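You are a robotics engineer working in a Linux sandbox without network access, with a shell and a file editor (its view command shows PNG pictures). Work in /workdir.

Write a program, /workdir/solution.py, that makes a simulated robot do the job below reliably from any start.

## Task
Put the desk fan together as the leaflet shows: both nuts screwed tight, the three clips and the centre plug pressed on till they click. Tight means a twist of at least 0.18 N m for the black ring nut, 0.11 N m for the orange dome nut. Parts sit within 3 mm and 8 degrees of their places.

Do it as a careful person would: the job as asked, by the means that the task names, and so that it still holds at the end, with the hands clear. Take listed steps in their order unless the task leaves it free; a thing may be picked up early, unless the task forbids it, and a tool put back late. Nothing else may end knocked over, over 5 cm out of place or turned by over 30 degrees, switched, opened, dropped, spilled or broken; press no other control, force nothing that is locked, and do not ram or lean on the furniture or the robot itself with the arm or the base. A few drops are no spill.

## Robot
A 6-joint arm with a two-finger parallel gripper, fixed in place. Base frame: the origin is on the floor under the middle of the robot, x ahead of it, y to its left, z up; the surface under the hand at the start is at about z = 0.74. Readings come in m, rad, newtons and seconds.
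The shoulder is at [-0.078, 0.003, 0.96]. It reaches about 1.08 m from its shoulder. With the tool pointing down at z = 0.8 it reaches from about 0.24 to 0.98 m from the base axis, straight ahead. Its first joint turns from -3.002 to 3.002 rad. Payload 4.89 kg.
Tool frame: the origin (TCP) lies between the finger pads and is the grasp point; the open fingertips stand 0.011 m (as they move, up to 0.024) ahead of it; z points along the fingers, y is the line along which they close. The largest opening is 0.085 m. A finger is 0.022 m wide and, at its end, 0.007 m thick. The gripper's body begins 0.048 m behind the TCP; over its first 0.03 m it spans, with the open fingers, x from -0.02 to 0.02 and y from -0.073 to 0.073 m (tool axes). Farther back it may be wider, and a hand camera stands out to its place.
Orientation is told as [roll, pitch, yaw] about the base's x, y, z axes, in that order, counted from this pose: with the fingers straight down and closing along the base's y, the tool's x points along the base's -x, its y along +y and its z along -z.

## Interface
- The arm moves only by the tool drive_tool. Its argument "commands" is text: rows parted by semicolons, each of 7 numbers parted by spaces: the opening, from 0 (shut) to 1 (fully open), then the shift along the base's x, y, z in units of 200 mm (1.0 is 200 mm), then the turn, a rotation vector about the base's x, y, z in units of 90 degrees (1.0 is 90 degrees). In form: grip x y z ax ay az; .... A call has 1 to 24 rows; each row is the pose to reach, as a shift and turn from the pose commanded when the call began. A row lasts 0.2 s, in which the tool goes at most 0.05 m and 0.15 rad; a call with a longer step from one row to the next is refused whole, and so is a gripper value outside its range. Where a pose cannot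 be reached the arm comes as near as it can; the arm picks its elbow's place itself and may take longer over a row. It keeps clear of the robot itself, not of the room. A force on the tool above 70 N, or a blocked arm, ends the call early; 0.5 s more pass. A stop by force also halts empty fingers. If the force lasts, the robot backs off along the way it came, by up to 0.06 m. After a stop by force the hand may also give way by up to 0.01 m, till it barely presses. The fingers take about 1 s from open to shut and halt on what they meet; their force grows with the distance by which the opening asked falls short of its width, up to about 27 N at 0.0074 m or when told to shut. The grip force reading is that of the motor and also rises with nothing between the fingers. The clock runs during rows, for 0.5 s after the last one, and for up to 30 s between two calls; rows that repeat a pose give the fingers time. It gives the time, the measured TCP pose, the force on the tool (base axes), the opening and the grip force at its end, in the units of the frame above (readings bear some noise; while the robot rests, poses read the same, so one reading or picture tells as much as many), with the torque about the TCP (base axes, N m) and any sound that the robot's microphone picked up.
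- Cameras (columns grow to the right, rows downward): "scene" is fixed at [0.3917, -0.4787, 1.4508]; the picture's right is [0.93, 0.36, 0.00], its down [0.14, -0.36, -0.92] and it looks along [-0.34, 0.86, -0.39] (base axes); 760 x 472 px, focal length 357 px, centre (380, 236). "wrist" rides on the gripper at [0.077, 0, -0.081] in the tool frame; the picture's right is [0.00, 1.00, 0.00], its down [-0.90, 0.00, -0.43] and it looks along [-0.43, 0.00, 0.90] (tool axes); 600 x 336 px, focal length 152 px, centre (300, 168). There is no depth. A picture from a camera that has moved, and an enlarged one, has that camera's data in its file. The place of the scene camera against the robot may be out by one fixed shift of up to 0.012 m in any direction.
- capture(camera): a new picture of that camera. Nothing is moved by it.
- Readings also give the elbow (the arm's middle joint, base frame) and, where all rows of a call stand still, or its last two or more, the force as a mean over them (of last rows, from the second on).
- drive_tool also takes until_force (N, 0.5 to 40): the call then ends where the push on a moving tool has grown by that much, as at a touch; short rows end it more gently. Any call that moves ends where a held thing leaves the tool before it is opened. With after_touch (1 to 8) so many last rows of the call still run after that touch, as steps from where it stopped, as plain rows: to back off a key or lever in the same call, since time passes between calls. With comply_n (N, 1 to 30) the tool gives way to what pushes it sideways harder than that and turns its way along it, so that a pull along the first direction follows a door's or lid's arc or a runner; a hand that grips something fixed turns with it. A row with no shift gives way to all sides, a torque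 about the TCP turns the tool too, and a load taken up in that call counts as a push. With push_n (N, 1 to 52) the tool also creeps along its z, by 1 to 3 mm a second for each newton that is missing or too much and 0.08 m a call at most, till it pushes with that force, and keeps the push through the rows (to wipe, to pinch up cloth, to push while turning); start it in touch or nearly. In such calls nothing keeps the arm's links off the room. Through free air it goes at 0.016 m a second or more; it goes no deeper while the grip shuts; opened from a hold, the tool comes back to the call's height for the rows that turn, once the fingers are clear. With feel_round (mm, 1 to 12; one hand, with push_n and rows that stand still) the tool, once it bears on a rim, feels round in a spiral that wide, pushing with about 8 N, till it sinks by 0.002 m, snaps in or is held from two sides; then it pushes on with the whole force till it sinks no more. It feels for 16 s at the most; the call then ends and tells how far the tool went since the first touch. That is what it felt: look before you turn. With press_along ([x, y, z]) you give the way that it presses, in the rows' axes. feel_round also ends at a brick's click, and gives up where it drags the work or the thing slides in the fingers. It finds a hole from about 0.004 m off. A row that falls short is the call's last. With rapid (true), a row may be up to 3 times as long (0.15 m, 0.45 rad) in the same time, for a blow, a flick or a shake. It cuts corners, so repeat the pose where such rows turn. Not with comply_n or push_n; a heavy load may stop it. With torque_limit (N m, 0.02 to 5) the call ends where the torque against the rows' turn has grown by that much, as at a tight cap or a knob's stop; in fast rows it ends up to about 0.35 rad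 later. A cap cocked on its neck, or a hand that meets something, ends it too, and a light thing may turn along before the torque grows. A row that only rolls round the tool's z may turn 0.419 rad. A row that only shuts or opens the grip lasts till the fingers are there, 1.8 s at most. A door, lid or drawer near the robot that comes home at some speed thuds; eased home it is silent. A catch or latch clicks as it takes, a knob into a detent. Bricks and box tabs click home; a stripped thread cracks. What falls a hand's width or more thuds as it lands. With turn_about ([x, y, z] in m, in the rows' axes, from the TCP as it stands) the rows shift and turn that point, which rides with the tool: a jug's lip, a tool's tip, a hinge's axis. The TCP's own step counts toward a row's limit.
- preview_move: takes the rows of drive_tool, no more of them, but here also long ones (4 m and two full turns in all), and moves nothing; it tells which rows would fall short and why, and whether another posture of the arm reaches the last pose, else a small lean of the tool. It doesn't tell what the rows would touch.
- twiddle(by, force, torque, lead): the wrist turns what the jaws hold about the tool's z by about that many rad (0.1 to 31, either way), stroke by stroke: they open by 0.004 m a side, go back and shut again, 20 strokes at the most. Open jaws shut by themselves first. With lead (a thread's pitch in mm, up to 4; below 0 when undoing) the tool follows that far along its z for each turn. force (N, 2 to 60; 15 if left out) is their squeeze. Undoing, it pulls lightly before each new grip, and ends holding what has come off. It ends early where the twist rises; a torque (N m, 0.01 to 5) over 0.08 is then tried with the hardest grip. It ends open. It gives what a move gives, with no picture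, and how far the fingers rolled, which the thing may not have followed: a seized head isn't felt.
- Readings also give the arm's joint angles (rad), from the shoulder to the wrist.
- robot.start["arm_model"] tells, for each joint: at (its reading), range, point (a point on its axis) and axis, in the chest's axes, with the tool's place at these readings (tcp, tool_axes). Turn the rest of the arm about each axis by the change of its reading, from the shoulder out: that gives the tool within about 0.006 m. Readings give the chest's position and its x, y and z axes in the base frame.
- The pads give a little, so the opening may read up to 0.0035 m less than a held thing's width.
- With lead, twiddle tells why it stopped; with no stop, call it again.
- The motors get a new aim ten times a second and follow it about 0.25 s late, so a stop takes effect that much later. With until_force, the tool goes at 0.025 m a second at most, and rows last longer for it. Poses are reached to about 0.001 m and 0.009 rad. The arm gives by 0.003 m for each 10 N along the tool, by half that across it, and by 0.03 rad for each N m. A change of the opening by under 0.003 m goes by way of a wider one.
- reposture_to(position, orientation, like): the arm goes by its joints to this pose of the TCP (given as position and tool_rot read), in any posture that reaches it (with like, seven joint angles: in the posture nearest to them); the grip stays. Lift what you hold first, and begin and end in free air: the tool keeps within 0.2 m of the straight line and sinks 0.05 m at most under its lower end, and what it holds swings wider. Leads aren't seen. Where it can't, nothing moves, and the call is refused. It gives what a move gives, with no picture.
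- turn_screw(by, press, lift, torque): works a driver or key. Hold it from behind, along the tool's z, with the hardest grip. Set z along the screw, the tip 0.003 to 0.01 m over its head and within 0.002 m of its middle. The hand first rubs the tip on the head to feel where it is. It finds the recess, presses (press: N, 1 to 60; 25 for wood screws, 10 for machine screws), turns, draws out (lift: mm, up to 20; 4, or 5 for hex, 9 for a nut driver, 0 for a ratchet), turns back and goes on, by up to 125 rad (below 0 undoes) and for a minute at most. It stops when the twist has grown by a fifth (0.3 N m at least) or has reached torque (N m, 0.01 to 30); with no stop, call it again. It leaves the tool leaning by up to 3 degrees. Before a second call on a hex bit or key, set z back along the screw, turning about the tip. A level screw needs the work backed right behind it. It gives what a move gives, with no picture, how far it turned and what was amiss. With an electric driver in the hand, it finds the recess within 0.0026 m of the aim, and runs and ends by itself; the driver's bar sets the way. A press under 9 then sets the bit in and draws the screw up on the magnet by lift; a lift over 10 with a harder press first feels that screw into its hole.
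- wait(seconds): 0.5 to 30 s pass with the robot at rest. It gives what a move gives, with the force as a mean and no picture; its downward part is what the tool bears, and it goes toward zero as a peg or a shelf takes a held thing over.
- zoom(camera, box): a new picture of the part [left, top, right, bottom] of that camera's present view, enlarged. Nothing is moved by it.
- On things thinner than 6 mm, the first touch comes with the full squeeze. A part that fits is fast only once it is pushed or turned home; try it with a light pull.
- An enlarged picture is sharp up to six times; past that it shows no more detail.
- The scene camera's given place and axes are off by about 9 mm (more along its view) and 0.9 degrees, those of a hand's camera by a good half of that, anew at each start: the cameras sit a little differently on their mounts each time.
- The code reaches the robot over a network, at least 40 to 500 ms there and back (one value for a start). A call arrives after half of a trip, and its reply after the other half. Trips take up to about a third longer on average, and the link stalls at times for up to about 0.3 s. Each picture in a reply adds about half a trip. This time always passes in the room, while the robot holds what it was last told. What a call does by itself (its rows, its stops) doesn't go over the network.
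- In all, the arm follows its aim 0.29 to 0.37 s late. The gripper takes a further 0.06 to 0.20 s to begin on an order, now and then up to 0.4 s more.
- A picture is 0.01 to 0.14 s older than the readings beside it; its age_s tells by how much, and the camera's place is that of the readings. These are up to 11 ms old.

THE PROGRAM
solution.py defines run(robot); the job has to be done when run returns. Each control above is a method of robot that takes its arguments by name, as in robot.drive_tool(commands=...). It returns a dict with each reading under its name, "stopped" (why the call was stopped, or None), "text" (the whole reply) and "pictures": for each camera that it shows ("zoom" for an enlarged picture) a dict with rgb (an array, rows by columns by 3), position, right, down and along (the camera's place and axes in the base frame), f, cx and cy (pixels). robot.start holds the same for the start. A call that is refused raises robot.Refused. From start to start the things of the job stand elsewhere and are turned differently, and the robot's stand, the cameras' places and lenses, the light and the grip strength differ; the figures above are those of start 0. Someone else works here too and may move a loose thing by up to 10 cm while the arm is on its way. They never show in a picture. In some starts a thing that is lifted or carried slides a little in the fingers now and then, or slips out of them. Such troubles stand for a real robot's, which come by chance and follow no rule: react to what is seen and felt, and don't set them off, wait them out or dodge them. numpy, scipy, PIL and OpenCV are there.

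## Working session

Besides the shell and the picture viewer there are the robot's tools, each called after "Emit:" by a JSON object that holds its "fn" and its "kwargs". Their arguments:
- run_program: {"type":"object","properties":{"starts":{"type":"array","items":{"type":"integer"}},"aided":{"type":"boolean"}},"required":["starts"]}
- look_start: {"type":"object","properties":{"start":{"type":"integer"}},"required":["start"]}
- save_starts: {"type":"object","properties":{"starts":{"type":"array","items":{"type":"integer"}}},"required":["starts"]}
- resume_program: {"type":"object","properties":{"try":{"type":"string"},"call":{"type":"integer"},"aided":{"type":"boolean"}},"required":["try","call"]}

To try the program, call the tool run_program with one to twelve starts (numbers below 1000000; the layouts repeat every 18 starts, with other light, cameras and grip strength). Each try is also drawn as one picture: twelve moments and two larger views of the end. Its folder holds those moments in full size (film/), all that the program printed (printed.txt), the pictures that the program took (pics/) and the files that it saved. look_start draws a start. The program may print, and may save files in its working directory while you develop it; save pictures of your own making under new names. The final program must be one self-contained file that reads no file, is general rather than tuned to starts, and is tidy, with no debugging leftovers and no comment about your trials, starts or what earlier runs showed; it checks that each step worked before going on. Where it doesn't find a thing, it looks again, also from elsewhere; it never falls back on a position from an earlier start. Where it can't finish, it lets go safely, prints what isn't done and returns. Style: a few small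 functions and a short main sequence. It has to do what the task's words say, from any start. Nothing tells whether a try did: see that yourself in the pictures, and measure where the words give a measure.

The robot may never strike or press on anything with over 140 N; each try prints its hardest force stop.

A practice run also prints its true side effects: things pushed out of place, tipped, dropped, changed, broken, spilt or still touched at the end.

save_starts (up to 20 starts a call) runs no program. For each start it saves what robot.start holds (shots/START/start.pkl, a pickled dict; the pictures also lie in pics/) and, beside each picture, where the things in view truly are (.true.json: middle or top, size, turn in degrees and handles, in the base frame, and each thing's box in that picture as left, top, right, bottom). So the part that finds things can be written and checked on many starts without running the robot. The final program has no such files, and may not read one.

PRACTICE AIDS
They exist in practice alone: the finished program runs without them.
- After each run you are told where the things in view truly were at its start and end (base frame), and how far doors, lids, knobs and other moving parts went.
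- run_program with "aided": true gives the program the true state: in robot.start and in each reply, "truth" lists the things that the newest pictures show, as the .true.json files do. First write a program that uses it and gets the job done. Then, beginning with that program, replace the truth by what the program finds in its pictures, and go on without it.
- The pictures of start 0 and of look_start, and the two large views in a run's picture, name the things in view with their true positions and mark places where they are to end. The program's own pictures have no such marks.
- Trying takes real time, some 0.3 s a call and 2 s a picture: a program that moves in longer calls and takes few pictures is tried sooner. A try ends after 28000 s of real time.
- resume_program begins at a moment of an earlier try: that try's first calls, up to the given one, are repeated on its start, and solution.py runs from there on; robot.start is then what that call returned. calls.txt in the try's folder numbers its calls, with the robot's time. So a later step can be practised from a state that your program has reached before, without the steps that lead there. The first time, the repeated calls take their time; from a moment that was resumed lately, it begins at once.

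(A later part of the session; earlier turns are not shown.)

```bash
cd /workdir; cat dev/p4_job.py
```

```text
# ---------------------------------------------------------------- getting about and looking


class Failure(Exception):
    pass


def travel(arm, bench, goal):
    """Goes to the goal, as low as clears all that may be in the way."""
    balls = gripper_balls(max(arm.width, 0.085 * arm.opening))
    if arm.held:
        balls = np.r_[balls, outline_balls(arm.held, arm.grip)]
    fan = Block(upright(bench.board.p + bench.top() * Z), outer=0.11 if bench.built else 0.05)
    blocks = bench.body() + bench.backdrop()[:1] + [fan, box(bench.board, (-2, 2), (-2, 2), BOARD + 0.048)]
    for level in np.arange(min(arm.pose.p[2], goal.p[2]), bench.board.p[2] + 0.3, 0.01):
        ends = [drawn_in(end.shifted(max(level - end.p[2], 0) * Z)) for end in (arm.pose, goal)]
        if room(blocks, path(ends[:1] + ends, 0.02), balls).min() > 0.008:
            break
    arm.move(*ends, goal, step=0.03 if arm.held else 0.045)


def viewpoint(arm, bench, point, distance, other=None):
    """Brings the open hand to where its camera sees a point well, from another side than the other view did."""
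    leans = [0 * Z] + [tilt * heading(way) for tilt in (0.3, 0.6) for way in rad(np.arange(0, 360, 45))]
    tools = [hand(point, yaw, lean) @ upright(-distance * Z) for yaw in rad(np.arange(0, 360, 20)) for lean in leans]
    tools = [tool for tool in map(drawn_in, tools) if reachable(tool) or abs(posture(tool)[1]) < 2.6]
    eyes, here = np.array([tool.at(CAMERA.p) for tool in tools]), coordinates(arm.pose)
    cost = np.array([between(-tool.axis, Z) + 0.15 * abs(coordinates(tool)[5] - here[5])
                     + 20 * np.linalg.norm(tool.local(point) - distance * Z) for tool in tools])
    cost += 5 * shortfall(room(bench.fixed() + bench.floor(), tools, gripper_balls(0.085)), 0.012)
    if gap(bench.fixed(), point) > 0.004:
        cost += sum(0.5 * hidden(bench.fixed(), eyes, point + 0.012 * side + 0 * eyes) for side in (X, Y, -X, -Y))
    if other:
        cost += 4 * shortfall(np.array([between(unit(eye - point), unit(other.camera.p - point)) for eye in eyes]), 0.55)
    arm.set_opening(0.085)
    travel(arm, bench, tools[cost.argmin()])


def look_at(arm, name, point, margin=0.012):
    return arm.look(point, 2.4 * SHAPES[name].radius + margin)


def sight_motor(arm, centre, reach):
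    """Where a wide picture shows the motor's face, each place with the direction of the fan's foot."""
    view, grid = arm.look(), grid_about(centre, reach)
    ways = rad(np.arange(0, 360, 2))
    for spot in find_spots(view, "motor", grid, view.shows(grid))[0][:3]:
        rays = spot.p - 0.01 * Z + np.arange(0.052, 0.11, 0.003)[:, None, None] * heading(ways)
        teal = (view.sample(view.map("teal", 0.6), view.project(rays)) * view.shows(rays)).mean(0)
        yield upright(spot.p, ways[sum(np.roll(teal, k) for k in range(-6, 7)).argmax()])


def find_fan(arm):
    """Looks over the table for the motor; returns its rough pose."""
    start, height = arm.pose, 0.814
    for side in (0, 0.6, -0.6, 1.2, -1.2):
        position = SHOULDER + 0.45 * heading(bearing(start.p - SHOULDER) + side) + 0.16 * Z
        arm.move(hand(position, azimuth(position)))
        for sighting in list(sight_motor(arm, np.r_[position[:2], height], 0.6)):
            arm.move(drawn_in(hand(sighting.p + 0.24 * Z, azimuth(sighting.p)).shifted(0.06 * heading(azimuth(sighting.p)))))
            for guess in sight_motor(arm, sighting.p, 0.2):
                view = arm.look(guess.p, 0.2)
                found = fit([view], SHAPES["motor"], [guess], spread_of(10, (1, 1, 5)), 0.008)
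                if found.score > 0.45:
                    return found.pose
    raise Failure("the fan's body was not found")


def calibrate(arm, motor):
    """Sees the motor from all sides, to learn both its pose and how the camera sits on the hand."""
    views, shape, facing = [], SHAPES["motor"], azimuth(motor.p)
    for turn, offset, lean in ((0, (0, 0, 0.19), 0 * Z), (-1.5, (0, 0.06, 0.13), 0 * Z), (-1.5, (0, 0, 0.11), -0.35 * Y),
                               (0, (0.05, 0, 0.11), 0.35 * X), (1.5, (0, 0, 0.11), 0.3 * Y), (1.5, (0, -0.06, 0.13), 0 * Z)):
        tool = hand(motor.p, facing + turn) @ Pose(0 * Z, rot(lean)) @ upright(-np.array(offset))
        arm.move(drawn_in(tool))
        views.append(arm.look(motor.p, 0.15))
    poses = [fit([view], shape, [motor], spread_of(8, (1, 1, 3)), 0.008).pose for view in views]
    change = np.zeros(12)
    scale = np.r_[[0.01] * 3, [0.02] * 3, [0.02] * 3, 0.003, 0.003, 0.1]

    def errors(change):
        for view in views:
            view.remount(change[:6])
        pose = motor.turned(rot(change[9:]), motor.p).shifted(change[6:9])
        return np.concatenate([misses(e, pose) * e.strength for e in edges] + [change / scale])

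    for _ in range(3):
        edges = [e for e in (find_edges(view, shape, pose, 0) for view, pose in zip(views, poses)) if e]
        change = least_squares(errors, change, loss="soft_l1" , x_scale=scale).x
        errors(change)
        poses = [motor.turned(rot(change[9:]), motor.p).shifted(change[6:9])] * len(views)
    if np.median(score(views, shape, poses[0])) < 0.45:
        raise Failure("the camera could not be set up on the motor")
    arm.mount = change[:6]
    return upright(poses[0].p, poses[0].yaw)


SURVEYS = [[(-0.03, 0.29, 0), (-0.06, 0, 0), (0.15, -0.08, 90), (-0.03, -0.29, 0)],
           [(0.08, -0.42, 90), (-0.2, -0.25, 0), (-0.2, 0.25, 0), (0.08, 0.42, -90), (0.12, 0.1, -90), (0, -0.15, 90)]]


def survey(arm, bench, stations):
    """Wide pictures from high over the board; the stations are places and turns of the hand."""
    views = []
    arm.set_opening(0.085)
    for x, y, turn in stations:
        travel(arm, bench, drawn_in(hand(bench.board.at(np.array([x, y, 0.2])), bench.board.yaw + rad(turn))))
        views.append(arm.look())
        bench.update(views[-1])
    return views


def attitudes(name, point, floor):
    """Guesses for a part that lies at a point: upright, overturned and, if it is small, tipped or on its side."""
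    shape = SHAPES[name]
    if shape.symmetry:
        turns = [rot(yaw * Z) @ rot(flip * X) for flip in (0, np.pi)
                 for yaw in np.arange(0, 2 * np.pi / shape.symmetry, 0.3 if flip else 0.2)]
    else:
        turns = [np.eye(3), rot(np.pi * X)] + [rot(rad(tilt) * heading(way)) for tilt, count in ((28, 6), (90, 8))
                                               for way in np.arange(count) * 2 * np.pi / count]
    poses = [Pose(point - turn @ shape.middle, turn) for turn in turns]
    return [pose.shifted(max(floor - outline_balls(name, pose)[:, 2].min(), -0.005) * Z) for pose in poses]


def examine(arm, bench, name, point):
    """Two close pictures of what lies at a point; returns them with the best fit of the part."""
    shape, views = SHAPES[name], [look_at(arm, name, point, 0.03)]
    viewpoint(arm, bench, point, 0.075 + 0.45 * shape.radius, views[0])
    views.append(look_at(arm, name, point, 0.03))
    reach = min(0.004 + 0.2 * shape.radius, 0.014)
    found = fit(views, shape, attitudes(name, point, bench.ground(point)[2]), spread_of(10, 15), reach)
    again = [found.pose.shifted(0.7 * reach * way) for way in (0 * X, X, Y, -X, -Y)]
    return fit(views, shape, again, spread_of(10, 15), reach), views


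def locate(arm, bench, name):
    """Finds a loose part and how it lies."""
    for stations in (None, *SURVEYS, *SURVEYS):
        if stations:
            survey(arm, bench, stations)
        tried = []
        for _ in range(6):
            spots = [s.p for s in bench.spots[name] if all(np.linalg.norm(s.p - p) > 0.015 for p in tried)]
            if not spots or len(tried) > 1:
                break
            viewpoint(arm, bench, spots[0], 0.075 + 0.45 * SHAPES[name].radius)
            bench.update(arm.look())
            near = [s.p for s in bench.spots[name] if np.linalg.norm((s.p - spots[0])[:2]) < 0.012 + 0.4 * SHAPES[name].radius]
            if near:
                found, views = examine(arm, bench, name, near[0])
                if found.score > 0.42:
                    bench.expect(name, found.pose.at(SHAPES[name].middle))
                    return levelled(found.pose, name), views
                tried.append(near[0])
                bench.update(arm.look())
    raise Failure(f"the {name} was not found")


def levelled(pose, name):
    """A small part that seems to lean just a little stands upright."""
    if SHAPES[name].symmetry or between(pose.axis, Z) > rad(5):
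        return pose
    return pose.turned(swing(pose.axis, Z), pose.at(SHAPES[name].middle))


# ---------------------------------------------------------------- taking and setting down

STEEPEST = rad(62)
BITE = 4 * MM


def skew(grip):
    """How far a held part's top leans toward the camera."""
    return np.arctan2(grip.axis[0], -grip.axis[2])


def grasps(name, part):
    """Tool poses that take a part, each with a cost; a high one means that it must be set down and taken anew."""
    spec, tilt = PARTS[name], between(part.axis, Z)
    tip = fingertip(spec.width)
    if name == "back guard":
        rim = [upright(0.0839 * heading(way) + spec.waist * Z, way + side * np.pi / 2)
               for way in rad([45, 75, 165, 195, 285, 315]) for side in (1, -1)]
        return [(part @ place @ Pose(0 * Z, rot(lean * Y) @ DOWN) @ upright((BITE - tip) * Z), 3 * abs(lean))
                for place in rim for lean in (0, 0.2, -0.2)]
    if tilt > rad(5):
        part = Pose(part.p, np.array([np.cross(unit(np.cross(Z, part.axis)), part.axis), unit(np.cross(Z, part.axis)), part.axis]).T)
    found = []
    for lean in rad([0, 8, -8, 16, -16, 24, -24, 35, 48, 60, 70, 78, 90, 105, 120, 135, 152, 165, 180]):
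        left = max(abs(lean) - STEEPEST, 0)
        cost = 2 * abs(lean) if abs(lean) < 0.45 else 2.5 + 4 * max(left - 0.3, 0)
        for roll in rad(np.arange(0, 360, 10)):
            place = part @ upright(spec.waist * Z, roll) @ Pose(0 * Z, rot(lean * Y) @ DOWN)
            slant = between(-place.axis, Z)
            if slant < STEEPEST + 0.05 and abs(place.R[2, 1]) < 0.4:
                found += [(place @ upright([0.003 * (name == "clip"), 0, bite - tip]), cost + slant ** 2 + extra)
                          for bite, extra in ((BITE, 0), (1.5 * MM, 0.7))]
    return found


def standoff(tool, name):
    return tool @ upright(-(0.02 + min(SHAPES[name].height / 2, 0.01) + 0.06 * between(-tool.axis, Z) ** 2) * Z)


def plan_grasp(bench, name, part, failed):
    """The best grasp that has room, as a tool pose and the opening to go in with."""
    options = [(tool, cost) for tool, cost in grasps(name, part) if reachable(tool)]
    if not options:
        raise Failure(f"the {name} is out of reach")
    tools, cost = [tool for tool, _ in options], np.array([cost for _, cost in options])
    blocks, width = bench.fixed() + bench.loose(name, part.p), PARTS[name].width
    way_in = [[drawn_in(standoff(tool, name).shifted(rise * Z)) for tool in tools] for rise in (0, 0.04, 0.08)]
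    cost += 6 * shortfall(np.min([room(blocks, poses, gripper_balls(width + 0.012)) for poses in way_in], 0), 0.006)
    cost += 6 * shortfall(arm_room(blocks + bench.floor(), tools), 0.02)
    cost += [0.15 * abs(posture(tool)[1]) + sum(2 * (between(tool.R[:, 1], old.R[:, 1]) % (np.pi - 0.3) < 0.3) for old in failed)
             for tool in tools]
    totals = {}
    for play in (0.012, 0.007):
        balls = np.r_[gripper_balls(width + play), gripper_balls(width)[:16]]
        totals[width + play] = (cost + 60 * (0.012 - play) + 6 * shortfall(room(blocks, tools, balls), 0.009) ** 2
                                + 4 * shortfall(room(bench.floor(), tools, balls) + MM, 0.004) ** 2)
    opening = min(totals, key=lambda opening: totals[opening].min())
    return tools[totals[opening].argmin()], opening


def check_grip(arm):
    """Measures how the part sits in the fingers now; tells whether it is still there."""
    name, shape = arm.held, SHAPES[arm.held]
    if abs(arm.width - PARTS[name].width) < min(0.005, 0.7 * PARTS[name].width):
        view = look_at(arm, name, (arm.pose @ arm.grip).at(shape.middle), 0.022)
        guess, axes = view.tool @ arm.grip, view.tool.R
        if name != "back guard":
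            guess = guess.shifted(-arm.grip.at(PARTS[name].waist * Z)[1] * axes[:, 1])
        slides = [guess.shifted(axes @ [x, 0, z] * MM) for x in (0, -5, 5) for z in (0, -5, 5)]
        if shape.symmetry:
            slides += [guess.turned(rot(turn * Z), view.tool.p) for turn in (-0.1, 0.1)]
            found = fit([view], shape, slides, spread_of(8, 8), 0.006)
        else:
            found = fit([view], shape, slides, spread_of((5, 0.2, 5), (1, 8, 1), axes), 0.003)
            if np.linalg.norm(found.pose.at(shape.middle) - guess.at(shape.middle)) < 0.002:
                steady = fit([view], shape, [guess], spread_of((0.06, 0.2, 0.06), (0.5, 0.5, 1), axes), 0.002)
                found = steady if steady.score > 0.75 * found.score else found
        if found.score > 0.3:
            arm.grip = view.tool.inverse() @ found.pose
            return True
    return False


def let_go(arm):
    """Opens a little and rises."""
    name, arm.held = arm.held, None
    arm.fingers(PARTS[name].width + 0.012)
    arm.move(drawn_in(standoff(arm.pose, name).shifted(0.01 * Z)), step=0.015)


def pick(arm, bench, name, failed):
    """Finds a part and takes it; tells whether it is in the fingers."""
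    part, views = locate(arm, bench, name)
    grasp, opening = plan_grasp(bench, name, part, failed)
    arm.set_opening(opening)
    travel(arm, bench, standoff(grasp, name))
    views.append(look_at(arm, name, part.at(SHAPES[name].middle)))
    found = fit(views, SHAPES[name], [part], spread_of(2, 3), 0.002)
    if found.score < 0.3:
        return False
    grasp = grasp.shifted(found.pose.at(PARTS[name].waist * Z) - part.at(PARTS[name].waist * Z))
    part = levelled(found.pose, name)
    if not arm.probe(grasp, 3, 3 * MM):
        arm.settle(grasp, fingertip(opening) * Z[None], 1.1 * MM)
    if np.linalg.norm(arm.pose.p - grasp.p) < 0.003:
        arm.fingers(0)
        arm.held, arm.grip = name, arm.pose.inverse() @ part
        if check_grip(arm):
            bench.forget(name, part.at(SHAPES[name].middle))
            arm.move(arm.pose.shifted(0.012 * Z) if between(-grasp.axis, Z) < 0.5 else standoff(grasp, name), step=0.01)
            return True
    failed.append(grasp)
    arm.held = name
    let_go(arm)
    return False


def set_down(arm, bench):
    """Puts the held part on a free piece of the board, as near upright as the hand can turn it."""
    name, angle = arm.held, skew(arm.grip)
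    lean = np.clip(angle - 0.2 * (angle > 0.8), -0.45, STEEPEST) if angle > -2 else 0
    blocks, load = bench.fixed() + bench.loose(None, arm.pose.p), outline_balls(name, arm.grip)
    spots = bench.board.at(np.array([(x, y, BOARD) for x in np.arange(-0.07, 0.15, 0.03) for y in np.arange(-0.38, 0.39, 0.03)]))
    spot_cost = (np.linalg.norm(spots - arm.pose.p, axis=1) + 4 * shortfall(gap(blocks, spots + MM * Z), SHAPES[name].radius + 0.05)
                 + 8 * shortfall(np.linalg.norm((spots - bench.fan.p)[:, :2], axis=1), 0.17 + SHAPES[name].radius)
                 + 8 * shortfall(1.4 - np.linalg.norm((spots - SHOULDER)[:, :2], axis=1), 0.6))
    tools, cost = [], []
    for index in np.argsort(spot_cost)[:25]:
        for turn in rad(np.arange(-150, 151, 15)):
            tool = Pose(0 * Z, rot((azimuth(spots[index]) + turn) * Z) @ rot(lean * Y) @ DOWN)
            points = tool.at(load[:, :3])
            tool = tool.shifted(spots[index] - np.r_[points.mean(0)[:2], points[:, 2].min()])
            if reachable(tool):
                tools.append(tool)
                cost.append(spot_cost[index] + 0.05 * abs(coordinates(tool)[5] - coordinates(arm.pose)[5])
                            + abs(lean) * abs(abs(turn) - np.pi / 2))
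    cost += 5 * shortfall(room(blocks, tools, gripper_balls(arm.width + 0.012)), 0.025)
    cost += 5 * shortfall(arm_room(blocks + bench.floor(), tools), 0.03)
    goal = tools[cost.argmin()]
    travel(arm, bench, goal.shifted(0.015 * Z))
    if check_grip(arm):
        arm.probe(goal.shifted(-0.008 * Z), 2.5)
    bench.expect(name, (arm.pose @ arm.grip).at(SHAPES[name].middle))
    let_go(arm)


# ---------------------------------------------------------------- putting the parts on


def measure(arm, name, guess, spread, heights=(0,)):
    """Fits a part on the fan in a new picture."""
    view = look_at(arm, name, guess.at(SHAPES[name].middle), 0.02)
    return fit([view], SHAPES[name], [guess.shifted(height * MM * Z) for height in heights], spread, 0.004)


def line_up(arm, bench, name):
    """Measures where the fan stands now, on the thing that the next part is lined up on."""
    guide = PARTS[name].guide
    known = dict(bench.built).get(guide, bench.fan)
    for other in (None, arm):
        viewpoint(arm, bench, bench.fan.p + bench.top() * Z, 0.07, other and arm.look())
        found = measure(arm, guide, known, spread_of((3, 3, 0.1), (0.1, 0.1, 3)))
        if found.score > 0.4:
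            turn = wrap(found.pose.yaw - bench.fan.yaw - np.pi, 2 * np.pi / 3) if "guard" in guide else 0
            bench.fan = upright(np.r_[found.pose.p[:2], bench.fan.p[2]], bench.fan.yaw + turn)
            return
    raise Failure(f"the {guide} is not where it should be")


def best_place(arm, bench, name):
    """Of the ways that a part may be turned on the fan, the one that suits the hand."""
    places = bench.places(name)
    tools = [place @ arm.grip.inverse() for place in places]
    cost = np.array([9 * (not reachable(tool)) + 0.1 * abs(posture(tool)[1]) for tool in tools])
    cost += shortfall(room(bench.body() + bench.backdrop(), tools, gripper_balls(arm.width + 0.012)), 0.012)
    if name == "clip":
        outward = unit((places[0].p - bench.fan.p) * [1, 1, 0])
        cost += [3 * between(tool.R[:, 0], outward) for tool in tools]
    return places[cost.argmin()]


def insert(arm, bench):
    """Carries the held part to the fan and slips it on; tells whether it went on."""
    name = arm.held
    part, home, points = PARTS[name], best_place(arm, bench, name), SHAPES[name].radius * np.array([X, -X]) * bool(SHAPES[name].symmetry == 3)

    def tool_at(height):
        return home.shifted((height - part.seat) * Z) @ arm.grip.inverse()

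    def height():
        return bench.fan.local((arm.pose @ arm.grip).p)[2]

    travel(arm, bench, tool_at(bench.top() + 0.012))
    for force in (4, 7, 10):
        if not check_grip(arm):
            return False
        arm.move(tool_at(part.entry + 0.003), step=0.015)
        arm.settle(tool_at(part.entry + 0.003), arm.grip.at(points), 0.5 * MM)
        arm.probe(tool_at(part.seat - 0.002), force, (2 if part.entry - part.rest > 0.01 else 1) * MM)
        if not check_grip(arm):
            return False
        if height() < part.rest + 1.2 * MM:
            if name in ("clip", "plug"):
                arm.probe(arm.pose.shifted((part.seat - height() - 0.008) * Z), 22, MM)
            return True
        arm.move(tool_at(part.entry + 0.008), step=0.01)
    return False


def screw(arm, bench, name):
    """Runs a nut down its thread in long strokes, then tightens it; tells whether the twist was reached."""
    part, (pitch, twist) = PARTS[name], THREADS[name]
    nut, stops = upright(bench.fan.p + part.rest * Z), 0

    def take_hold(roll):
        nonlocal nut
        found = measure(arm, name, nut, spread_of((1, 1, 3), 1), (0, -2))
        if found.score < 0.35 or np.linalg.norm((found.pose.p - bench.fan.p)[:2]) > 0.005:
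            return False
        nut = upright(found.pose.p)
        tool = hand(nut.p + (part.waist - BITE + fingertip(part.width)) * Z, azimuth(nut.p) - roll)
        arm.roll(roll - posture(arm.pose)[1])
        arm.move(tool, step=0.01) if np.linalg.norm(tool.p - arm.pose.p) > 0.004 else None
        arm.settle(tool, np.array([0.02 * Z, -0.02 * Z]), 0.8 * MM)
        return True

    arm.move(hand(arm.pose.p * Z + nut.p * [1, 1, 0], coordinates(arm.pose)[5]))
    for _ in range(14):
        if not take_hold(-2.7):
            return False
        arm.fingers(part.width - 0.0045)
        arm.roll(5.4, 0.86 * pitch + 0.4 * MM, torque_limit=0.07)
        stops = stops + 1 if arm.stopped else 0
        arm.fingers(part.width + 0.009)
        if stops > (0 if nut.p[2] - bench.fan.p[2] < part.seat + 0.0025 else 2):
            break
    for _ in range(4):
        if not take_hold(np.clip(posture(arm.pose)[1], -1.5, 0.5)):
            return False
        arm.note(arm.robot.twiddle(by=6.3, force=15, torque=twist, lead=pitch / MM))
        if "rose to the torque" in arm.text:
            return True
    return False


def press(arm, bench, name):
    """Pushes a clip or the plug home with the shut fingers."""
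    home = bench.places(name)[0]
    outward = 0.003 * unit((home.p - bench.fan.p) * [1, 1, 0]) * (name == "clip")
    top = hand(home.p + outward + (SHAPES[name].height + fingertip(0)) * Z, coordinates(arm.pose)[5])
    arm.move(top.shifted(0.016 * Z))
    arm.fingers(0)
    arm.probe(top.shifted(-0.01 * Z), 25, MM)
    arm.move(top.shifted(0.016 * Z))


def confirm(arm, bench, name):
    """Looks whether a part is home; if so it counts as built, else it is looked for there."""
    shape, seen = SHAPES[name], arm.pose
    homes = bench.places(name)[:3 if "guard" in name else 1]
    viewpoint(arm, bench, homes[0].at(shape.height * Z), 0.055)
    turns = np.arange(0, 72, 12) if name == "rotor" else [0]
    guesses = [homes[0] @ upright(rise * MM * Z, turn) for rise in (0, 4) for turn in rad(turns)]
    view = look_at(arm, name, homes[0].at(shape.middle), 0.025)
    found = fit([view], shape, guesses, spread_of((3, 3, 5), 6) if shape.symmetry else spread_of((0.5, 0.5, 4), 2), 0.005)
    error = found.pose.p - homes[0].p
    if found.score > 0.4 and np.linalg.norm(error[:2]) < 0.004 and abs(error[2]) < 0.0022 and between(found.pose.axis, Z) < 0.07:
        bench.built.append((name, upright(np.r_[found.pose.p[:2], homes[0].p[2]], found.pose.yaw)))
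        return True
    return False


def mount(arm, bench, name):
    """One step of the leaflet, tried till it has worked."""
    failed = []
    line_up(arm, bench, name) if bench.built else None
    for _ in range(9):
        if not pick(arm, bench, name, failed):
            continue
        if abs(skew(arm.grip)) > 0.55:
            set_down(arm, bench)
            continue
        snaps = arm.snaps
        if not insert(arm, bench):
            if check_grip(arm):
                set_down(arm, bench)
                line_up(arm, bench, name)
                continue
            arm.held = None
            arm.fingers(0.085)
            bench.update(arm.look())
        else:
            let_go(arm)
            if name in THREADS and not screw(arm, bench, name):
                continue
            if name in ("clip", "plug") and arm.snaps == snaps:
                press(arm, bench, name)
        if confirm(arm, bench, name):
            return
    raise Failure(f"the {name} did not go on")


def clear_around_fan(arm, bench):
    """Moves small parts away that the guard would come to cover."""
    for name in ("ring nut", "dome nut", "clip", "plug"):
        failed = []
        for _ in range(6):
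            spots = bench.spots[name][:bench.wanted(name)]
            near = [spot.p for spot in spots if np.linalg.norm((spot.p - bench.fan.p)[:2]) < 0.135]
            if not near:
                break
            bench.expect(name, near[0])
            if pick(arm, bench, name, failed):
                set_down(arm, bench)


def set_up(arm):
    """Finds the fan, the board and the loose parts."""
    bench = Bench(calibrate(arm, find_fan(arm)))
    views = survey(arm, bench, SURVEYS[0])
    bench.board = fit(views, SHAPES["board"], [bench.fan], spread_of((2, 2, 0.01), (0.01, 0.01, 2)), 0.015).pose
    return bench


STEPS = ["back guard", "ring nut", "rotor", "dome nut", "front guard", "clip", "clip", "clip", "plug"]


def run(robot):
    arm, bench = Arm(robot), None
    try:
        bench = set_up(arm)
        clear_around_fan(arm, bench)
        for name in STEPS:
            mount(arm, bench, name)
        print("The fan is put together.")
    except (Failure, robot.Refused) as trouble:
        print(f"Stopped: {trouble}. Not done: {', '.join(STEPS[len(bench.built) if bench else 0:])}.")
        if arm.held:
            set_down(arm, bench)
    arm.move(drawn_in(arm.pose.shifted(0.06 * Z)))
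```

```bash
cd /workdir; cat dev/z_debug.py dev/x1.py dev/mk.sh dev/dbg2.py
```

```text
# ---------------------------------------------------------------- debugging (dev only)
import pickle, time, functools, traceback
np.set_printoptions(precision=1, suppress=True, linewidth=200)
DBG = dict(n=0, arm=None, log=open('log.txt', 'w', buffering=1), depth=0, t=0)
def show(pose): return f'p{(pose.p*1e3).round(1)} tilt{np.degrees(rotvec(swing(Z,pose.axis)))[:2].round(1)} yaw{np.degrees(pose.yaw):.1f}'
def showt(tool): c=coordinates(tool); return f'p{(c[:3]*1e3).round(1)} lean{np.degrees(c[3:5]).round(0)} yaw{np.degrees(c[5]):.0f}'
def log(*a): print(f"{DBG['t']:5.0f}", ' '*DBG['depth'], *a, file=DBG['log'])
def brief(x):
    if isinstance(x, Fit): return f'{x.score:.2f} {show(x.pose)}'
    if isinstance(x, Pose): return show(x)
    if isinstance(x, (tuple, list)): return '(' + ', '.join(b for b in map(brief, x) if b) + ')'
    if isinstance(x, np.ndarray): return str((x*1e3).round(0)) if x.size < 7 else ''
    if isinstance(x, (str, bool, int, float, np.bool_)): return str(x)[:20]
    return ''
def traced(name):
    f = globals()[name]
    def g(*a, **k):
        log('>', name, *[b for b in map(brief, a) if b and b != '()'][:2]); DBG['depth'] += 1
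        try: r = f(*a, **k)
        finally: DBG['depth'] -= 1
        if name == 'plan_grasp': log('<', name, showt(r[0]), r[1], 'skew %.0f' % np.degrees(skew(r[0].inverse() @ a[2])))
        elif name == 'check_grip': log('<', name, r, 'w', a[0].width, (a[0].grip.p*1e3), 'skew %.1f' % np.degrees(skew(a[0].grip)))
        elif brief(r): log('<', name, brief(r))
        return r
    globals()[name] = g
for _n in 'find_fan calibrate survey examine locate plan_grasp check_grip let_go pick set_down line_up insert screw press confirm mount clear_around_fan'.split():
    if _n in globals(): traced(_n)
_fit = fit
def fit(views, shape, guesses, spread, reach):
    t = time.process_time(); r = _fit(views, shape, guesses, spread, reach)
    name = next(k for k, v in SHAPES.items() if v is shape)
    log('fit', name, [v.id for v in views], brief(r), np.array(score(views, shape, r.pose))*100 if len(views) > 1 else '', '%.1fs' % (time.process_time()-t))
    with open('fits.pkl', 'ab') as f: pickle.dump((name, [v.id for v in views], [tuple(g) for g in guesses], spread, reach, r.score, tuple(r.pose)), f)
    return r
_look = Arm.look
def look(self, point=None, size=None):
    v = _look(self, point, size); DBG['n'] += 1; v.id = DBG['n']
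    with open('views.pkl', 'ab') as f: pickle.dump((v.id, point is None, self.mount, self.balance, self.width, tuple(v.given), v.f), f)
    return v
Arm.look = look
_note = Arm.note
def note(self, reply):
    _note(self, reply); DBG['t'] = reply['t']; DBG['arm'] = self
    known = ('t:','position','tool_rot','wrist_force','torque:','gripper_width','grasp_force','joint','elbow','chest','mean force')
    extra = [l[:130] for l in self.text.split('\n') if l and not l.startswith(known)]
    if extra and reply['t'] > 0: log('!', showt(self.pose), 'w', self.width, ' / '.join(extra).replace('the force on the tool changed by as much as was asked; the commanded pose now lies on the row\'s line, as far alon', 'FORCE'))
Arm.note = note
_update = Bench.update
def update(self, view):
    t = time.process_time(); _update(self, view); DBG['bench'] = self
    log('spots', view.id, '%.1fs' % (time.process_time()-t), *[f"{n[:5]}:" + ','.join('%.1f(%d %d)' % (s.strength, *(s.p[:2]*1e3)) for s in self.spots[n][:self.wanted(n)+(n=='dome nut')]) for n in PARTS if self.wanted(n)])
Bench.update = update
_run = run
def run(robot):
    try: (globals().get('test') or _run)(robot)
    except Exception: log(traceback.format_exc()); print('CRASH', traceback.format_exc()[-600:])
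    log('mount', DBG['arm'].mount*1e3)
def test(robot):
    arm=Arm(robot); bench=set_up(arm); log('fan',show(bench.fan),'board',show(bench.board))
    for name in ('back guard','front guard','rotor','ring nut','dome nut','plug','clip'):
        part,views=locate(arm,bench,name); plan_grasp(bench,name,part,[])
#!/bin/bash
# mk.sh -> clean; mk.sh z_debug.py [x1.py] -> with logging / a test
cd /workdir/dev; cat p1_vision.py p2_arm.py p3_bench.py p4_job.py "$@" > ../solution.py; python3 -m py_compile ../solution.py
import sys,time,pickle,glob; sys.path.insert(0,'/workdir/dev')
import os
exec(''.join(open('/workdir/dev/'+f).read() for f in ('p1_vision.py','p2_arm.py','p3_bench.py','p4_job.py') if os.path.exists('/workdir/dev/'+f)))
import vis
from vis import save,pics
exec(open('/workdir/dev/dbg.py').read().split('from vis import save,pics')[1])
LAY=pickle.load(open('/workdir/dev/layouts.pkl','rb'))
def short(n): return next((k for k in ('back guard','front guard','rotor','ring nut','dome nut','clip','plug') if k in n),None)
```

Emit:
{"fn": "run_program", "kwargs": {"starts": [4,12]}}

```text
start 4: the program ran to its end; ended at 234 s after 109 calls; force stops 0; side effects: none; picture: runs/016_start4/film.png
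truly, at the start (base frame, m): back guard middle [0.188, 0.662, 0.779], turned 20.0 degrees; blue rotor middle [-0.001, 0.45, 0.763], turned -89.0 degrees; front guard middle [0.613, 0.662, 0.774], turned -15.0 degrees; black ring nut middle [0.305, 0.415, 0.747], turned 22.0 degrees; orange dome nut middle [0.564, 0.423, 0.748], turned 71.0 degrees; teal stud clip middle [0.485, 0.43, 0.748], turned -43.0 degrees; teal centre plug middle [0.622, 0.437, 0.751], turned 170.0 degrees
truly, at the end (base frame, m): back guard middle [0.188, 0.662, 0.779], turned 20.0 degrees; blue rotor middle [-0.001, 0.45, 0.763], turned -89.0 degrees; front guard middle [0.613, 0.662, 0.774], turned -15.0 degrees; black ring nut middle [0.305, 0.415, 0.747], turned 22.0 degrees; orange dome nut middle [0.564, 0.423, 0.748], turned 71.0 degrees; teal stud clip middle [0.68, 0.435, 0.748], turned -33.0 degrees; teal stud clip middle [0.72, 0.407, 0.747], turned -159.0 degrees; teal centre plug middle [0.622, 0.437, 0.751], turned 170.0 degrees; fan kit board middle [0.4, 0.62, 0.772], turned 0.0 degrees; fan body middle [0.4, 0.635, 0.812], turned 0.0 degrees

start 12: the program ran to its end; ended at 146 s after 67 calls; force stops 0; side effects: none; picture: runs/016_start12/film.png
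truly, at the start (base frame, m): back guard middle [0.238, 0.612, 0.779], turned 20.0 degrees; blue rotor middle [0.096, 0.494, 0.765], turned 0.0 degrees; front guard middle [0.706, 0.628, 0.774], turned 5.0 degrees; black ring nut middle [0.385, 0.43, 0.759], turned -80.0 degrees; orange dome nut middle [0.481, 0.713, 0.76], turned -157.0 degrees; teal stud clip middle [0.813, 0.356, 0.747], turned -4.0 degrees; teal stud clip middle [0.744, 0.365, 0.748], turned 14.0 degrees; teal stud clip middle [0.559, 0.427, 0.76], turned 144.0 degrees; teal centre plug middle [0.533, 0.376, 0.751], turned -150.0 degrees; fan body middle [0.45, 0.585, 0.812], turned 0.0 degrees; fan kit board middle [0.45, 0.57, 0.772], turned 0.0 degrees
truly, at the end (base frame, m): back guard middle [0.238, 0.612, 0.779], turned 20.0 degrees; blue rotor middle [0.096, 0.494, 0.765], turned 0.0 degrees; front guard middle [0.706, 0.628, 0.774], turned 5.0 degrees; black ring nut middle [0.385, 0.43, 0.759], turned -80.0 degrees; orange dome nut middle [0.481, 0.713, 0.76], turned -157.0 degrees; teal stud clip middle [0.813, 0.356, 0.747], turned -4.0 degrees; teal stud clip middle [0.744, 0.365, 0.748], turned 14.0 degrees; teal stud clip middle [0.559, 0.427, 0.76], turned 144.0 degrees; teal centre plug middle [0.533, 0.376, 0.751], turned -150.0 degrees; fan kit board middle [0.45, 0.57, 0.772], turned 0.0 degrees; fan body middle [0.45, 0.585, 0.812], turned 0.0 degrees
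```

```bash
cd /workdir; cut -c1-230 runs/016_start4/log.txt
```

```text
    0  > find_fan
    5   fit motor [3] 0.24 p[399.6 715.1 811.2] tilt[-0.7 -0.6] yaw-89.6  0.1s
    5   fit motor [4] 0.92 p[400.4 584.4 810.9] tilt[0.5 0.2] yaw90.1  0.1s
    5  < find_fan p[400.4 584.4 810.9] tilt[0.5 0.2] yaw90.1
    5  > calibrate p[400.4 584.4 810.9] tilt[0.5 0.2] yaw90.1
   25   fit motor [5] 0.90 p[400.6 584.6 811.1] tilt[ 0.7 -0.6] yaw89.4  0.1s
   25   fit motor [6] 0.71 p[398.1 583.3 813.6] tilt[ 0.3 -0.8] yaw88.0  0.1s
   25   fit motor [7] 0.68 p[400.  582.9 812.9] tilt[0.5 0.4] yaw88.7  0.1s
   25   fit motor [8] 0.75 p[400.5 584.4 813.2] tilt[-0.4 -1.5] yaw88.1  0.1s
   25   fit motor [9] 0.91 p[400.5 586.  811.5] tilt[0.5 0.4] yaw89.9  0.1s
   25   fit motor [10] 0.78 p[400.  585.1 812.3] tilt[ 0.7 -0.6] yaw90.0  0.1s
   25  < calibrate p[399.5 584.8 814.6] tilt[0. 0.] yaw89.6
   25  > survey ((-0.03, 0.29, 0), (-0.06, 0, 0), (0.15, -0.08, 90), (-0.03, -0.29, 0))
   29   spots 11 0.9s back :1.9(184 668) ring :2.7(302 416) rotor:1.5(-7 453) dome :0.7(204 581),0.6(254 586) front:1.0(-5 458) clip:0.3(49 456),0.3(-35 496) plug:0.8(482 431)
   34   spots 12 1.0s back :1.9(184 668) ring :1.7(307 414) rotor:1.5(-7 453) dome :1.2(557 424),0.9(722 679) front:1.0(-5 458) clip:2.3(720 407),2.1(680 434),2.0(485 429) plug:2.2(622 439)
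   39   spots 13 0.8s back :2.4(188 668) ring :3.2(308 415) rotor:1.5(-7 453) dome :3.0(565 425),0.9(722 679) front:1.9(615 663) clip:2.3(720 407),2.2(680 433),2.1(485 428) plug:2.1(625 438)
   44   spots 14 1.1s back :2.4(188 668) ring :2.9(306 414) rotor:1.5(-7 453) dome :2.9(566 421),0.8(55 642) front:1.0(-5 458) clip:2.3(718 406),2.1(678 434),2.1(481 426) plug:2.3(623 436)
   44  < survey ()
   44  fit board [11, 12, 13, 14] 0.77 p[398.9 584.3 814.6] tilt[-0.  0.] yaw90.2 [77.1 79.1 97.1 86.7] 0.2s
   44  fan p[399.5 584.8 814.6] tilt[0. 0.] yaw89.6 board p[398.9 584.3 814.6] tilt[-0.  0.] yaw90.2
   44  > locate back guard
   51   spots 15 0.4s back :1.6(185 669) ring :2.9(306 414) rotor:1.5(-7 453) dome :2.9(566 421),1.1(183 666) front:1.0(-5 458) clip:2.3(718 406),2.1(678 434),2.1(481 426) plug:2.3(623 436)
   51   > examine back guard [186. 669. 758.]
   57    fit back guard [16, 17] 0.84 p[184.9 669.7 752.4] tilt[-0.1  0. ] yaw50.1 [86.9 84.2] 1.3s
   57    fit back guard [16, 17] 0.84 p[184.9 669.7 752.4] tilt[-0.1  0. ] yaw50.1 [87.  84.4] 0.3s
   57   < examine (0.84 p[184.9 669.7 752.4] tilt[-0.1  0. ] yaw50.1, ())
   57  < locate (p[184.9 669.7 752.4] tilt[-0.1  0. ] yaw50.1, ())
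   57  > plan_grasp back guard p[184.9 669.7 752.4] tilt[-0.1  0. ] yaw50.1
   57  < plan_grasp p[261.  634.6 803.2] lean[-0.  0.] yaw65 0.015 skew -0
   57  > locate front guard
   62   spots 18 0.4s back :9.0(184 669) ring :2.9(306 414) rotor:1.6(-2 451) dome :2.9(566 421),1.1(183 666) front:0.8(-27 458) clip:2.3(718 406),2.1(678 434),2.1(481 426) plug:2.3(623 436)
   62   > examine front guard [-27. 459. 775.]
   68    fit front guard [19, 20] 0.07 p[-25.1 457.5 744.8] tilt[ 0.8 -4.8] yaw5.1 [6.8 8. ] 1.6s
   68    fit front guard [19, 20] 0.07 p[-24.  453.5 741.3] tilt[ 4.6 -8.9] yaw0.7 [7.5 8.8] 0.5s
   68   < examine (0.07 p[-24.  453.5 741.3] tilt[ 4.6 -8.9] yaw0.7, ())
   68   spots 21 0.4s back :9.0(184 669) ring :2.9(306 414) rotor:1.6(-5 455) dome :2.9(566 421),1.1(183 666) front:0.7(-28 442) clip:2.3(718 406),2.1(678 434),2.1(481 426) plug:2.3(623 436)
   74   spots 22 0.5s back :9.0(184 669) ring :2.9(306 414) rotor:1.5(-5 456) dome :2.9(566 421),1.1(183 666) front:0.7(22 456) clip:2.3(718 406),2.1(678 434),2.1(481 426) plug:2.3(623 436)
   78   spots 23 0.4s back :9.0(184 669) ring :2.9(306 414) rotor:1.6(-8 456) dome :2.9(566 421),1.1(183 666) front:0.5(6 436) clip:2.3(718 406),2.1(678 434),2.1(481 426) plug:2.3(623 436)
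   78   > examine front guard [  7. 436. 763.]
   84    fit front guard [24, 25] 0.06 p[  6.8 438.4 777.3] tilt[ -55.6 -167.9] yaw142.1 [ 5.6 12.1] 1.2s
   84    fit front guard [24, 25] 0.05 p[ 12.5 445.5 775.1] tilt[ 105.1 -126.3] yaw-105.5 [ 5.4 12.7] 0.3s
   84   < examine (0.05 p[ 12.5 445.5 775.1] tilt[ 105.1 -126.3] yaw-105.5, ())
   84   spots 26 0.3s back :9.0(184 669) ring :2.9(306 414) rotor:1.5(0 449) dome :2.9(566 421),1.1(183 666) front:0.9(-13 452) clip:2.3(718 406),2.1(678 434),2.1(481 426) plug:2.3(623 436)
   84   > survey ((-0.03, 0.29, 0), (-0.06, 0, 0), (0.15, -0.08, 90), (-0.03, -0.29, 0))
   92    spots 27 0.8s back :2.2(183 669) ring :2.6(303 416) rotor:1.5(-9 454) dome :2.9(566 421),0.7(283 759) front:1.0(-6 456) clip:2.3(718 406),2.1(485 431),2.1(678 434) plug:2.3(623 436)
   97    spots 28 0.8s back :2.2(183 669) ring :1.8(306 414) rotor:1.5(-9 454) dome :1.5(556 424),0.7(751 586) front:1.0(-6 456) clip:2.3(718 406),2.2(678 436),2.0(486 429) plug:2.2(623 439)
  102    spots 29 0.7s back :2.5(188 669) ring :3.2(308 416) rotor:1.5(-9 454) dome :3.3(566 424),0.7(751 586) front:2.1(611 661) clip:2.3(718 406),2.2(681 434),2.1(486 426) plug:2.1(623 436)
  107    spots 30 0.8s back :2.5(188 669) ring :2.7(305 414) rotor:1.5(-9 454) dome :2.3(567 422),0.6(191 669) front:1.0(-6 456) clip:2.3(720 404),2.0(480 427),2.0(680 434) plug:2.3(622 437)
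  107   < survey ()
  113   spots 31 0.4s back :2.5(188 669) ring :2.7(305 414) rotor:1.6(-6 457) dome :2.3(567 422),0.6(191 669) front:0.6(-9 439) clip:2.3(720 404),2.0(480 427),2.0(680 434) plug:2.3(622 437)
  113   > examine front guard [ -9. 440. 763.]
  120    fit front guard [32, 33] 0.09 p[ -6.1 449.5 731.9] tilt[3.5 4.8] yaw3.4 [11.5  8.8] 1.3s
  120    fit front guard [32, 33] 0.13 p[ -8.1 452.5 726.4] tilt[3.2 6.7] yaw4.4 [13.2 12.8] 0.4s
  120   < examine (0.13 p[ -8.1 452.5 726.4] tilt[3.2 6.7] yaw4.4, ())
  120   spots 34 0.3s back :2.5(188 669) ring :2.7(305 414) rotor:1.6(-1 449) dome :2.3(567 422),0.6(191 669) front:0.8(-29 444) clip:2.3(720 404),2.0(480 427),2.0(680 434) plug:2.3(622 437)
  125   spots 35 0.3s back :2.5(188 669) ring :2.7(305 414) rotor:1.6(-1 449) dome :2.3(567 422),0.7(-6 494) front:0.8(3 464) clip:2.3(720 404),2.0(480 427),2.0(680 434) plug:2.3(622 437)
  125   > examine front guard [  4. 465. 775.]
  130    fit front guard [36, 37] 0.05 p[  2.8 463.7 749.6] tilt[6.7 6.6] yaw0.3 [9.6 5.1] 1.0s
  130    fit front guard [36, 37] 0.06 p[  5.  454.1 744.3] tilt[12.3  7.7] yaw-1.6 [10.4  6. ] 0.4s
  130   < examine (0.06 p[  5.  454.1 744.3] tilt[12.3  7.7] yaw-1.6, ())
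  130   spots 38 0.4s back :2.5(188 669) ring :2.7(305 414) rotor:1.6(-4 453) dome :2.3(567 422),0.7(202 580) front:1.1(-2 468) clip:2.3(720 404),2.0(480 427),2.0(680 434) plug:2.3(622 437)
  130   > survey ((0.08, -0.42, 90), (-0.2, -0.25, 0), (-0.2, 0.25, 0), (0.08, 0.42, -90), (0.12, 0.1, -90), (0, -0.15, 90))
  142    spots 39 0.5s back :2.5(188 669) ring :2.7(305 414) rotor:1.6(-4 453) dome :2.3(567 422),0.7(202 580) front:1.1(-2 468) clip:2.3(720 404),2.0(480 427),1.9(677 431) plug:2.2(622 434)
  147    spots 40 0.8s back :2.5(188 669) ring :2.6(307 414) rotor:1.6(-4 453) dome :1.0(569 416),0.7(202 580) front:1.1(-2 468) clip:1.9(717 406),1.8(482 431),1.6(679 436) plug:2.2(622 439)
  152    spots 41 0.9s back :1.9(183 665) ring :2.1(300 413) rotor:1.5(-14 453) dome :1.0(569 416),0.7(260 623) front:0.5(627 639) clip:1.9(485 430),1.9(717 406),1.6(679 436) plug:2.2(622 439)
  158    spots 42 0.6s back :1.7(185 670) ring :2.1(300 413) rotor:1.7(-4 452) dome :1.0(569 416),0.6(455 661) front:0.8(-14 460) clip:1.9(485 430),1.9(717 406),1.6(679 436) plug:2.2(622 439)
  162    spots 43 0.6s back :2.7(185 670) ring :3.0(305 418) rotor:1.7(-4 452) dome :1.0(569 416),0.6(455 661) front:0.8(-14 460) clip:2.0(485 430),1.9(717 406),1.6(679 436) plug:2.2(622 439)
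  170    spots 44 0.7s back :2.7(185 670) ring :3.0(305 418) rotor:1.7(-4 452) dome :3.1(564 424),0.6(455 661) front:1.2(619 674) clip:2.3(719 406),2.1(484 429),2.1(679 431) plug:2.3(624 436)
  170   < survey ()
  174   spots 45 0.3s back :2.7(185 670) ring :3.0(305 418) rotor:1.7(-4 452) dome :3.1(564 424),0.6(455 661) front:2.3(619 668) clip:2.3(719 406),2.2(679 433),2.1(484 429) plug:1.8(624 438)
  174   > examine front guard [619. 668. 775.]
  180    fit front guard [46, 47] 0.68 p[614.7 669.9 752.5] tilt[-0.2  0.1] yaw15.1 [74.9 67.9] 0.9s
  180    fit front guard [46, 47] 0.68 p[614.7 669.9 752.5] tilt[-0.2  0.1] yaw15.1 [74.4 68.2] 0.2s
  180   < examine (0.68 p[614.7 669.9 752.5] tilt[-0.2  0.1] yaw15.1, ())
  180  < locate (p[614.7 669.9 752.5] tilt[-0.2  0.1] yaw15.1, ())
  180  > plan_grasp front guard p[614.7 669.9 752.5] tilt[-0.2  0.1] yaw15.1
  180  < plan_grasp p[614.8 670.  810.1] lean[-0.  0.] yaw45 0.05500000000000001 skew 0
  180  > locate rotor
  188   spots 48 0.2s back :2.7(185 670) ring :3.0(305 418) rotor:1.6(-5 459) dome :3.1(564 424),0.6(455 661) front:9.0(614 669) clip:2.3(719 406),2.2(679 433),2.1(484 429) plug:1.8(624 438)
  188   > examine rotor [ -6. 459. 766.]
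  193    fit rotor [49, 50] 0.79 p[ -5.2 453.9 751. ] tilt[13.8 -0.2] yaw-9.1 [78.7 81.2] 0.3s
  193    fit rotor [49, 50] 0.77 p[ -5.2 453.9 751. ] tilt[13.8 -0.1] yaw-9.1 [77.  80.4] 0.1s
  193   < examine (0.77 p[ -5.2 453.9 751. ] tilt[13.8 -0.1] yaw-9.1, ())
  193  < locate (p[ -5.2 453.9 751. ] tilt[13.8 -0.1] yaw-9.1, ())
  193  > plan_grasp rotor p[ -5.2 453.9 751. ] tilt[13.8 -0.1] yaw-9.1
  193  < plan_grasp p[ -5.3 443.8 791.8] lean[14. -0.] yaw79 0.049 skew -0
  193  > locate ring nut
  199   spots 51 0.2s back :2.7(185 670) ring :2.3(302 416) rotor:9.0(-5 450) dome :3.1(564 424),0.6(455 661) front:9.0(614 669) clip:2.3(719 406),2.2(679 433),2.1(484 429) plug:1.8(624 438)
  199   > examine ring nut [302. 417. 748.]
  204    fit ring nut [52, 53] 0.75 p[305.  414.7 740.2] tilt[-0.  -0.3] yaw5.8 [74.7 75.4] 0.6s
  204    fit ring nut [52, 53] 0.75 p[304.9 414.8 740.2] tilt[ 0.  -0.1] yaw19.2 [76.1 75.1] 0.2s
  204   < examine (0.75 p[304.9 414.8 740.2] tilt[ 0.  -0.1] yaw19.2, ())
  204  < locate (p[304.9 414.8 740.2] tilt[0. 0.] yaw19.2, ())
  204  > plan_grasp ring nut p[304.9 414.8 740.2] tilt[0. 0.] yaw19.2
  204  < plan_grasp p[304.9 414.8 767.2] lean[0. 0.] yaw39 0.05550000000000001 skew -0
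  204  > locate dome nut
  209   spots 54 0.2s back :2.7(185 670) ring :9.0(304 414) rotor:9.0(-5 450) dome :4.0(563 422),0.6(455 661) front:9.0(614 669) clip:2.3(719 406),2.2(679 433),2.2(483 432) plug:2.1(623 439)
  209   > examine dome nut [564. 422. 749.]
  214    fit dome nut [55, 56] 0.75 p[563.8 422.9 739.5] tilt[-0.4 -0.4] yaw-4.9 [75.2 76.4] 0.6s
  214    fit dome nut [55, 56] 0.71 p[563.8 422.9 739.5] tilt[-0.5 -0. ] yaw-5.9 [71.3 71.4] 0.2s
  214   < examine (0.71 p[563.8 422.9 739.5] tilt[-0.5 -0. ] yaw-5.9, ())
  214  < locate (p[563.8 423.  739.5] tilt[0. 0.] yaw-5.9, ())
  214  > plan_grasp dome nut p[563.8 423.  739.5] tilt[0. 0.] yaw-5.9
  214  < plan_grasp p[563.8 423.  766.2] lean[0. 0.] yaw24 0.04 skew 0
  214  > locate plug
  218   spots 57 0.2s back :2.7(185 670) ring :9.0(304 414) rotor:9.0(-5 450) dome :2.1(571 420),0.6(455 661) front:9.0(614 669) clip:2.2(678 435),2.2(718 408),2.2(483 432) plug:2.3(623 438)
  218   > examine plug [624. 438. 752.]
  224    fit plug [58, 59] 0.74 p[616.8 434.3 742.5] tilt[-15.8  29.4] yaw15.4 [96.1 73.6] 0.6s
  224    fit plug [58, 59] 0.73 p[616.7 434.3 742.5] tilt[-15.7  29.5] yaw16.9 [93.9 73.4] 0.2s
  224   < examine (0.73 p[616.7 434.3 742.5] tilt[-15.7  29.5] yaw16.9, ())
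  224  < locate (p[616.7 434.3 742.5] tilt[-15.7  29.5] yaw16.9, ())
  224  > plan_grasp plug p[616.7 434.3 742.5] tilt[-15.7  29.5] yaw16.9
  224  < plan_grasp p[630.6 438.8 772.1] lean[-2. 21.] yaw56 0.051000000000000004 skew -16
  224  > locate clip
  228   spots 60 0.2s back :2.7(185 670) ring :9.0(304 414) rotor:9.0(-5 450) dome :2.4(567 418),0.6(455 661) front:9.0(614 669) clip:2.2(719 406),2.2(679 436),2.1(484 428) plug:2.3(622 438)
  228   > examine clip [680. 436. 749.]
  233    fit clip [61, 62] 0.69 p[679.6 434.6 741.1] tilt[-0.7  1.2] yaw3.8 [77.4 68.8] 0.7s
  233    fit clip [61, 62] 0.67 p[679.6 434.6 741. ] tilt[-0.5  1.4] yaw-2.8 [77.4 67.3] 0.2s
  233   < examine (0.67 p[679.6 434.6 741. ] tilt[-0.5  1.4] yaw-2.8, ())
  233  < locate (p[679.8 434.6 741. ] tilt[-0.  0.] yaw-2.8, ())
  233  > plan_grasp clip p[679.8 434.6 741. ] tilt[-0.  0.] yaw-2.8
  233  < plan_grasp p[677.1 433.3 769.3] lean[-0.  0.] yaw27 0.0263 skew 0
  233  mount [ 1.8 -0.9 -2.7 -5.8 -2.3 -4.4]
```

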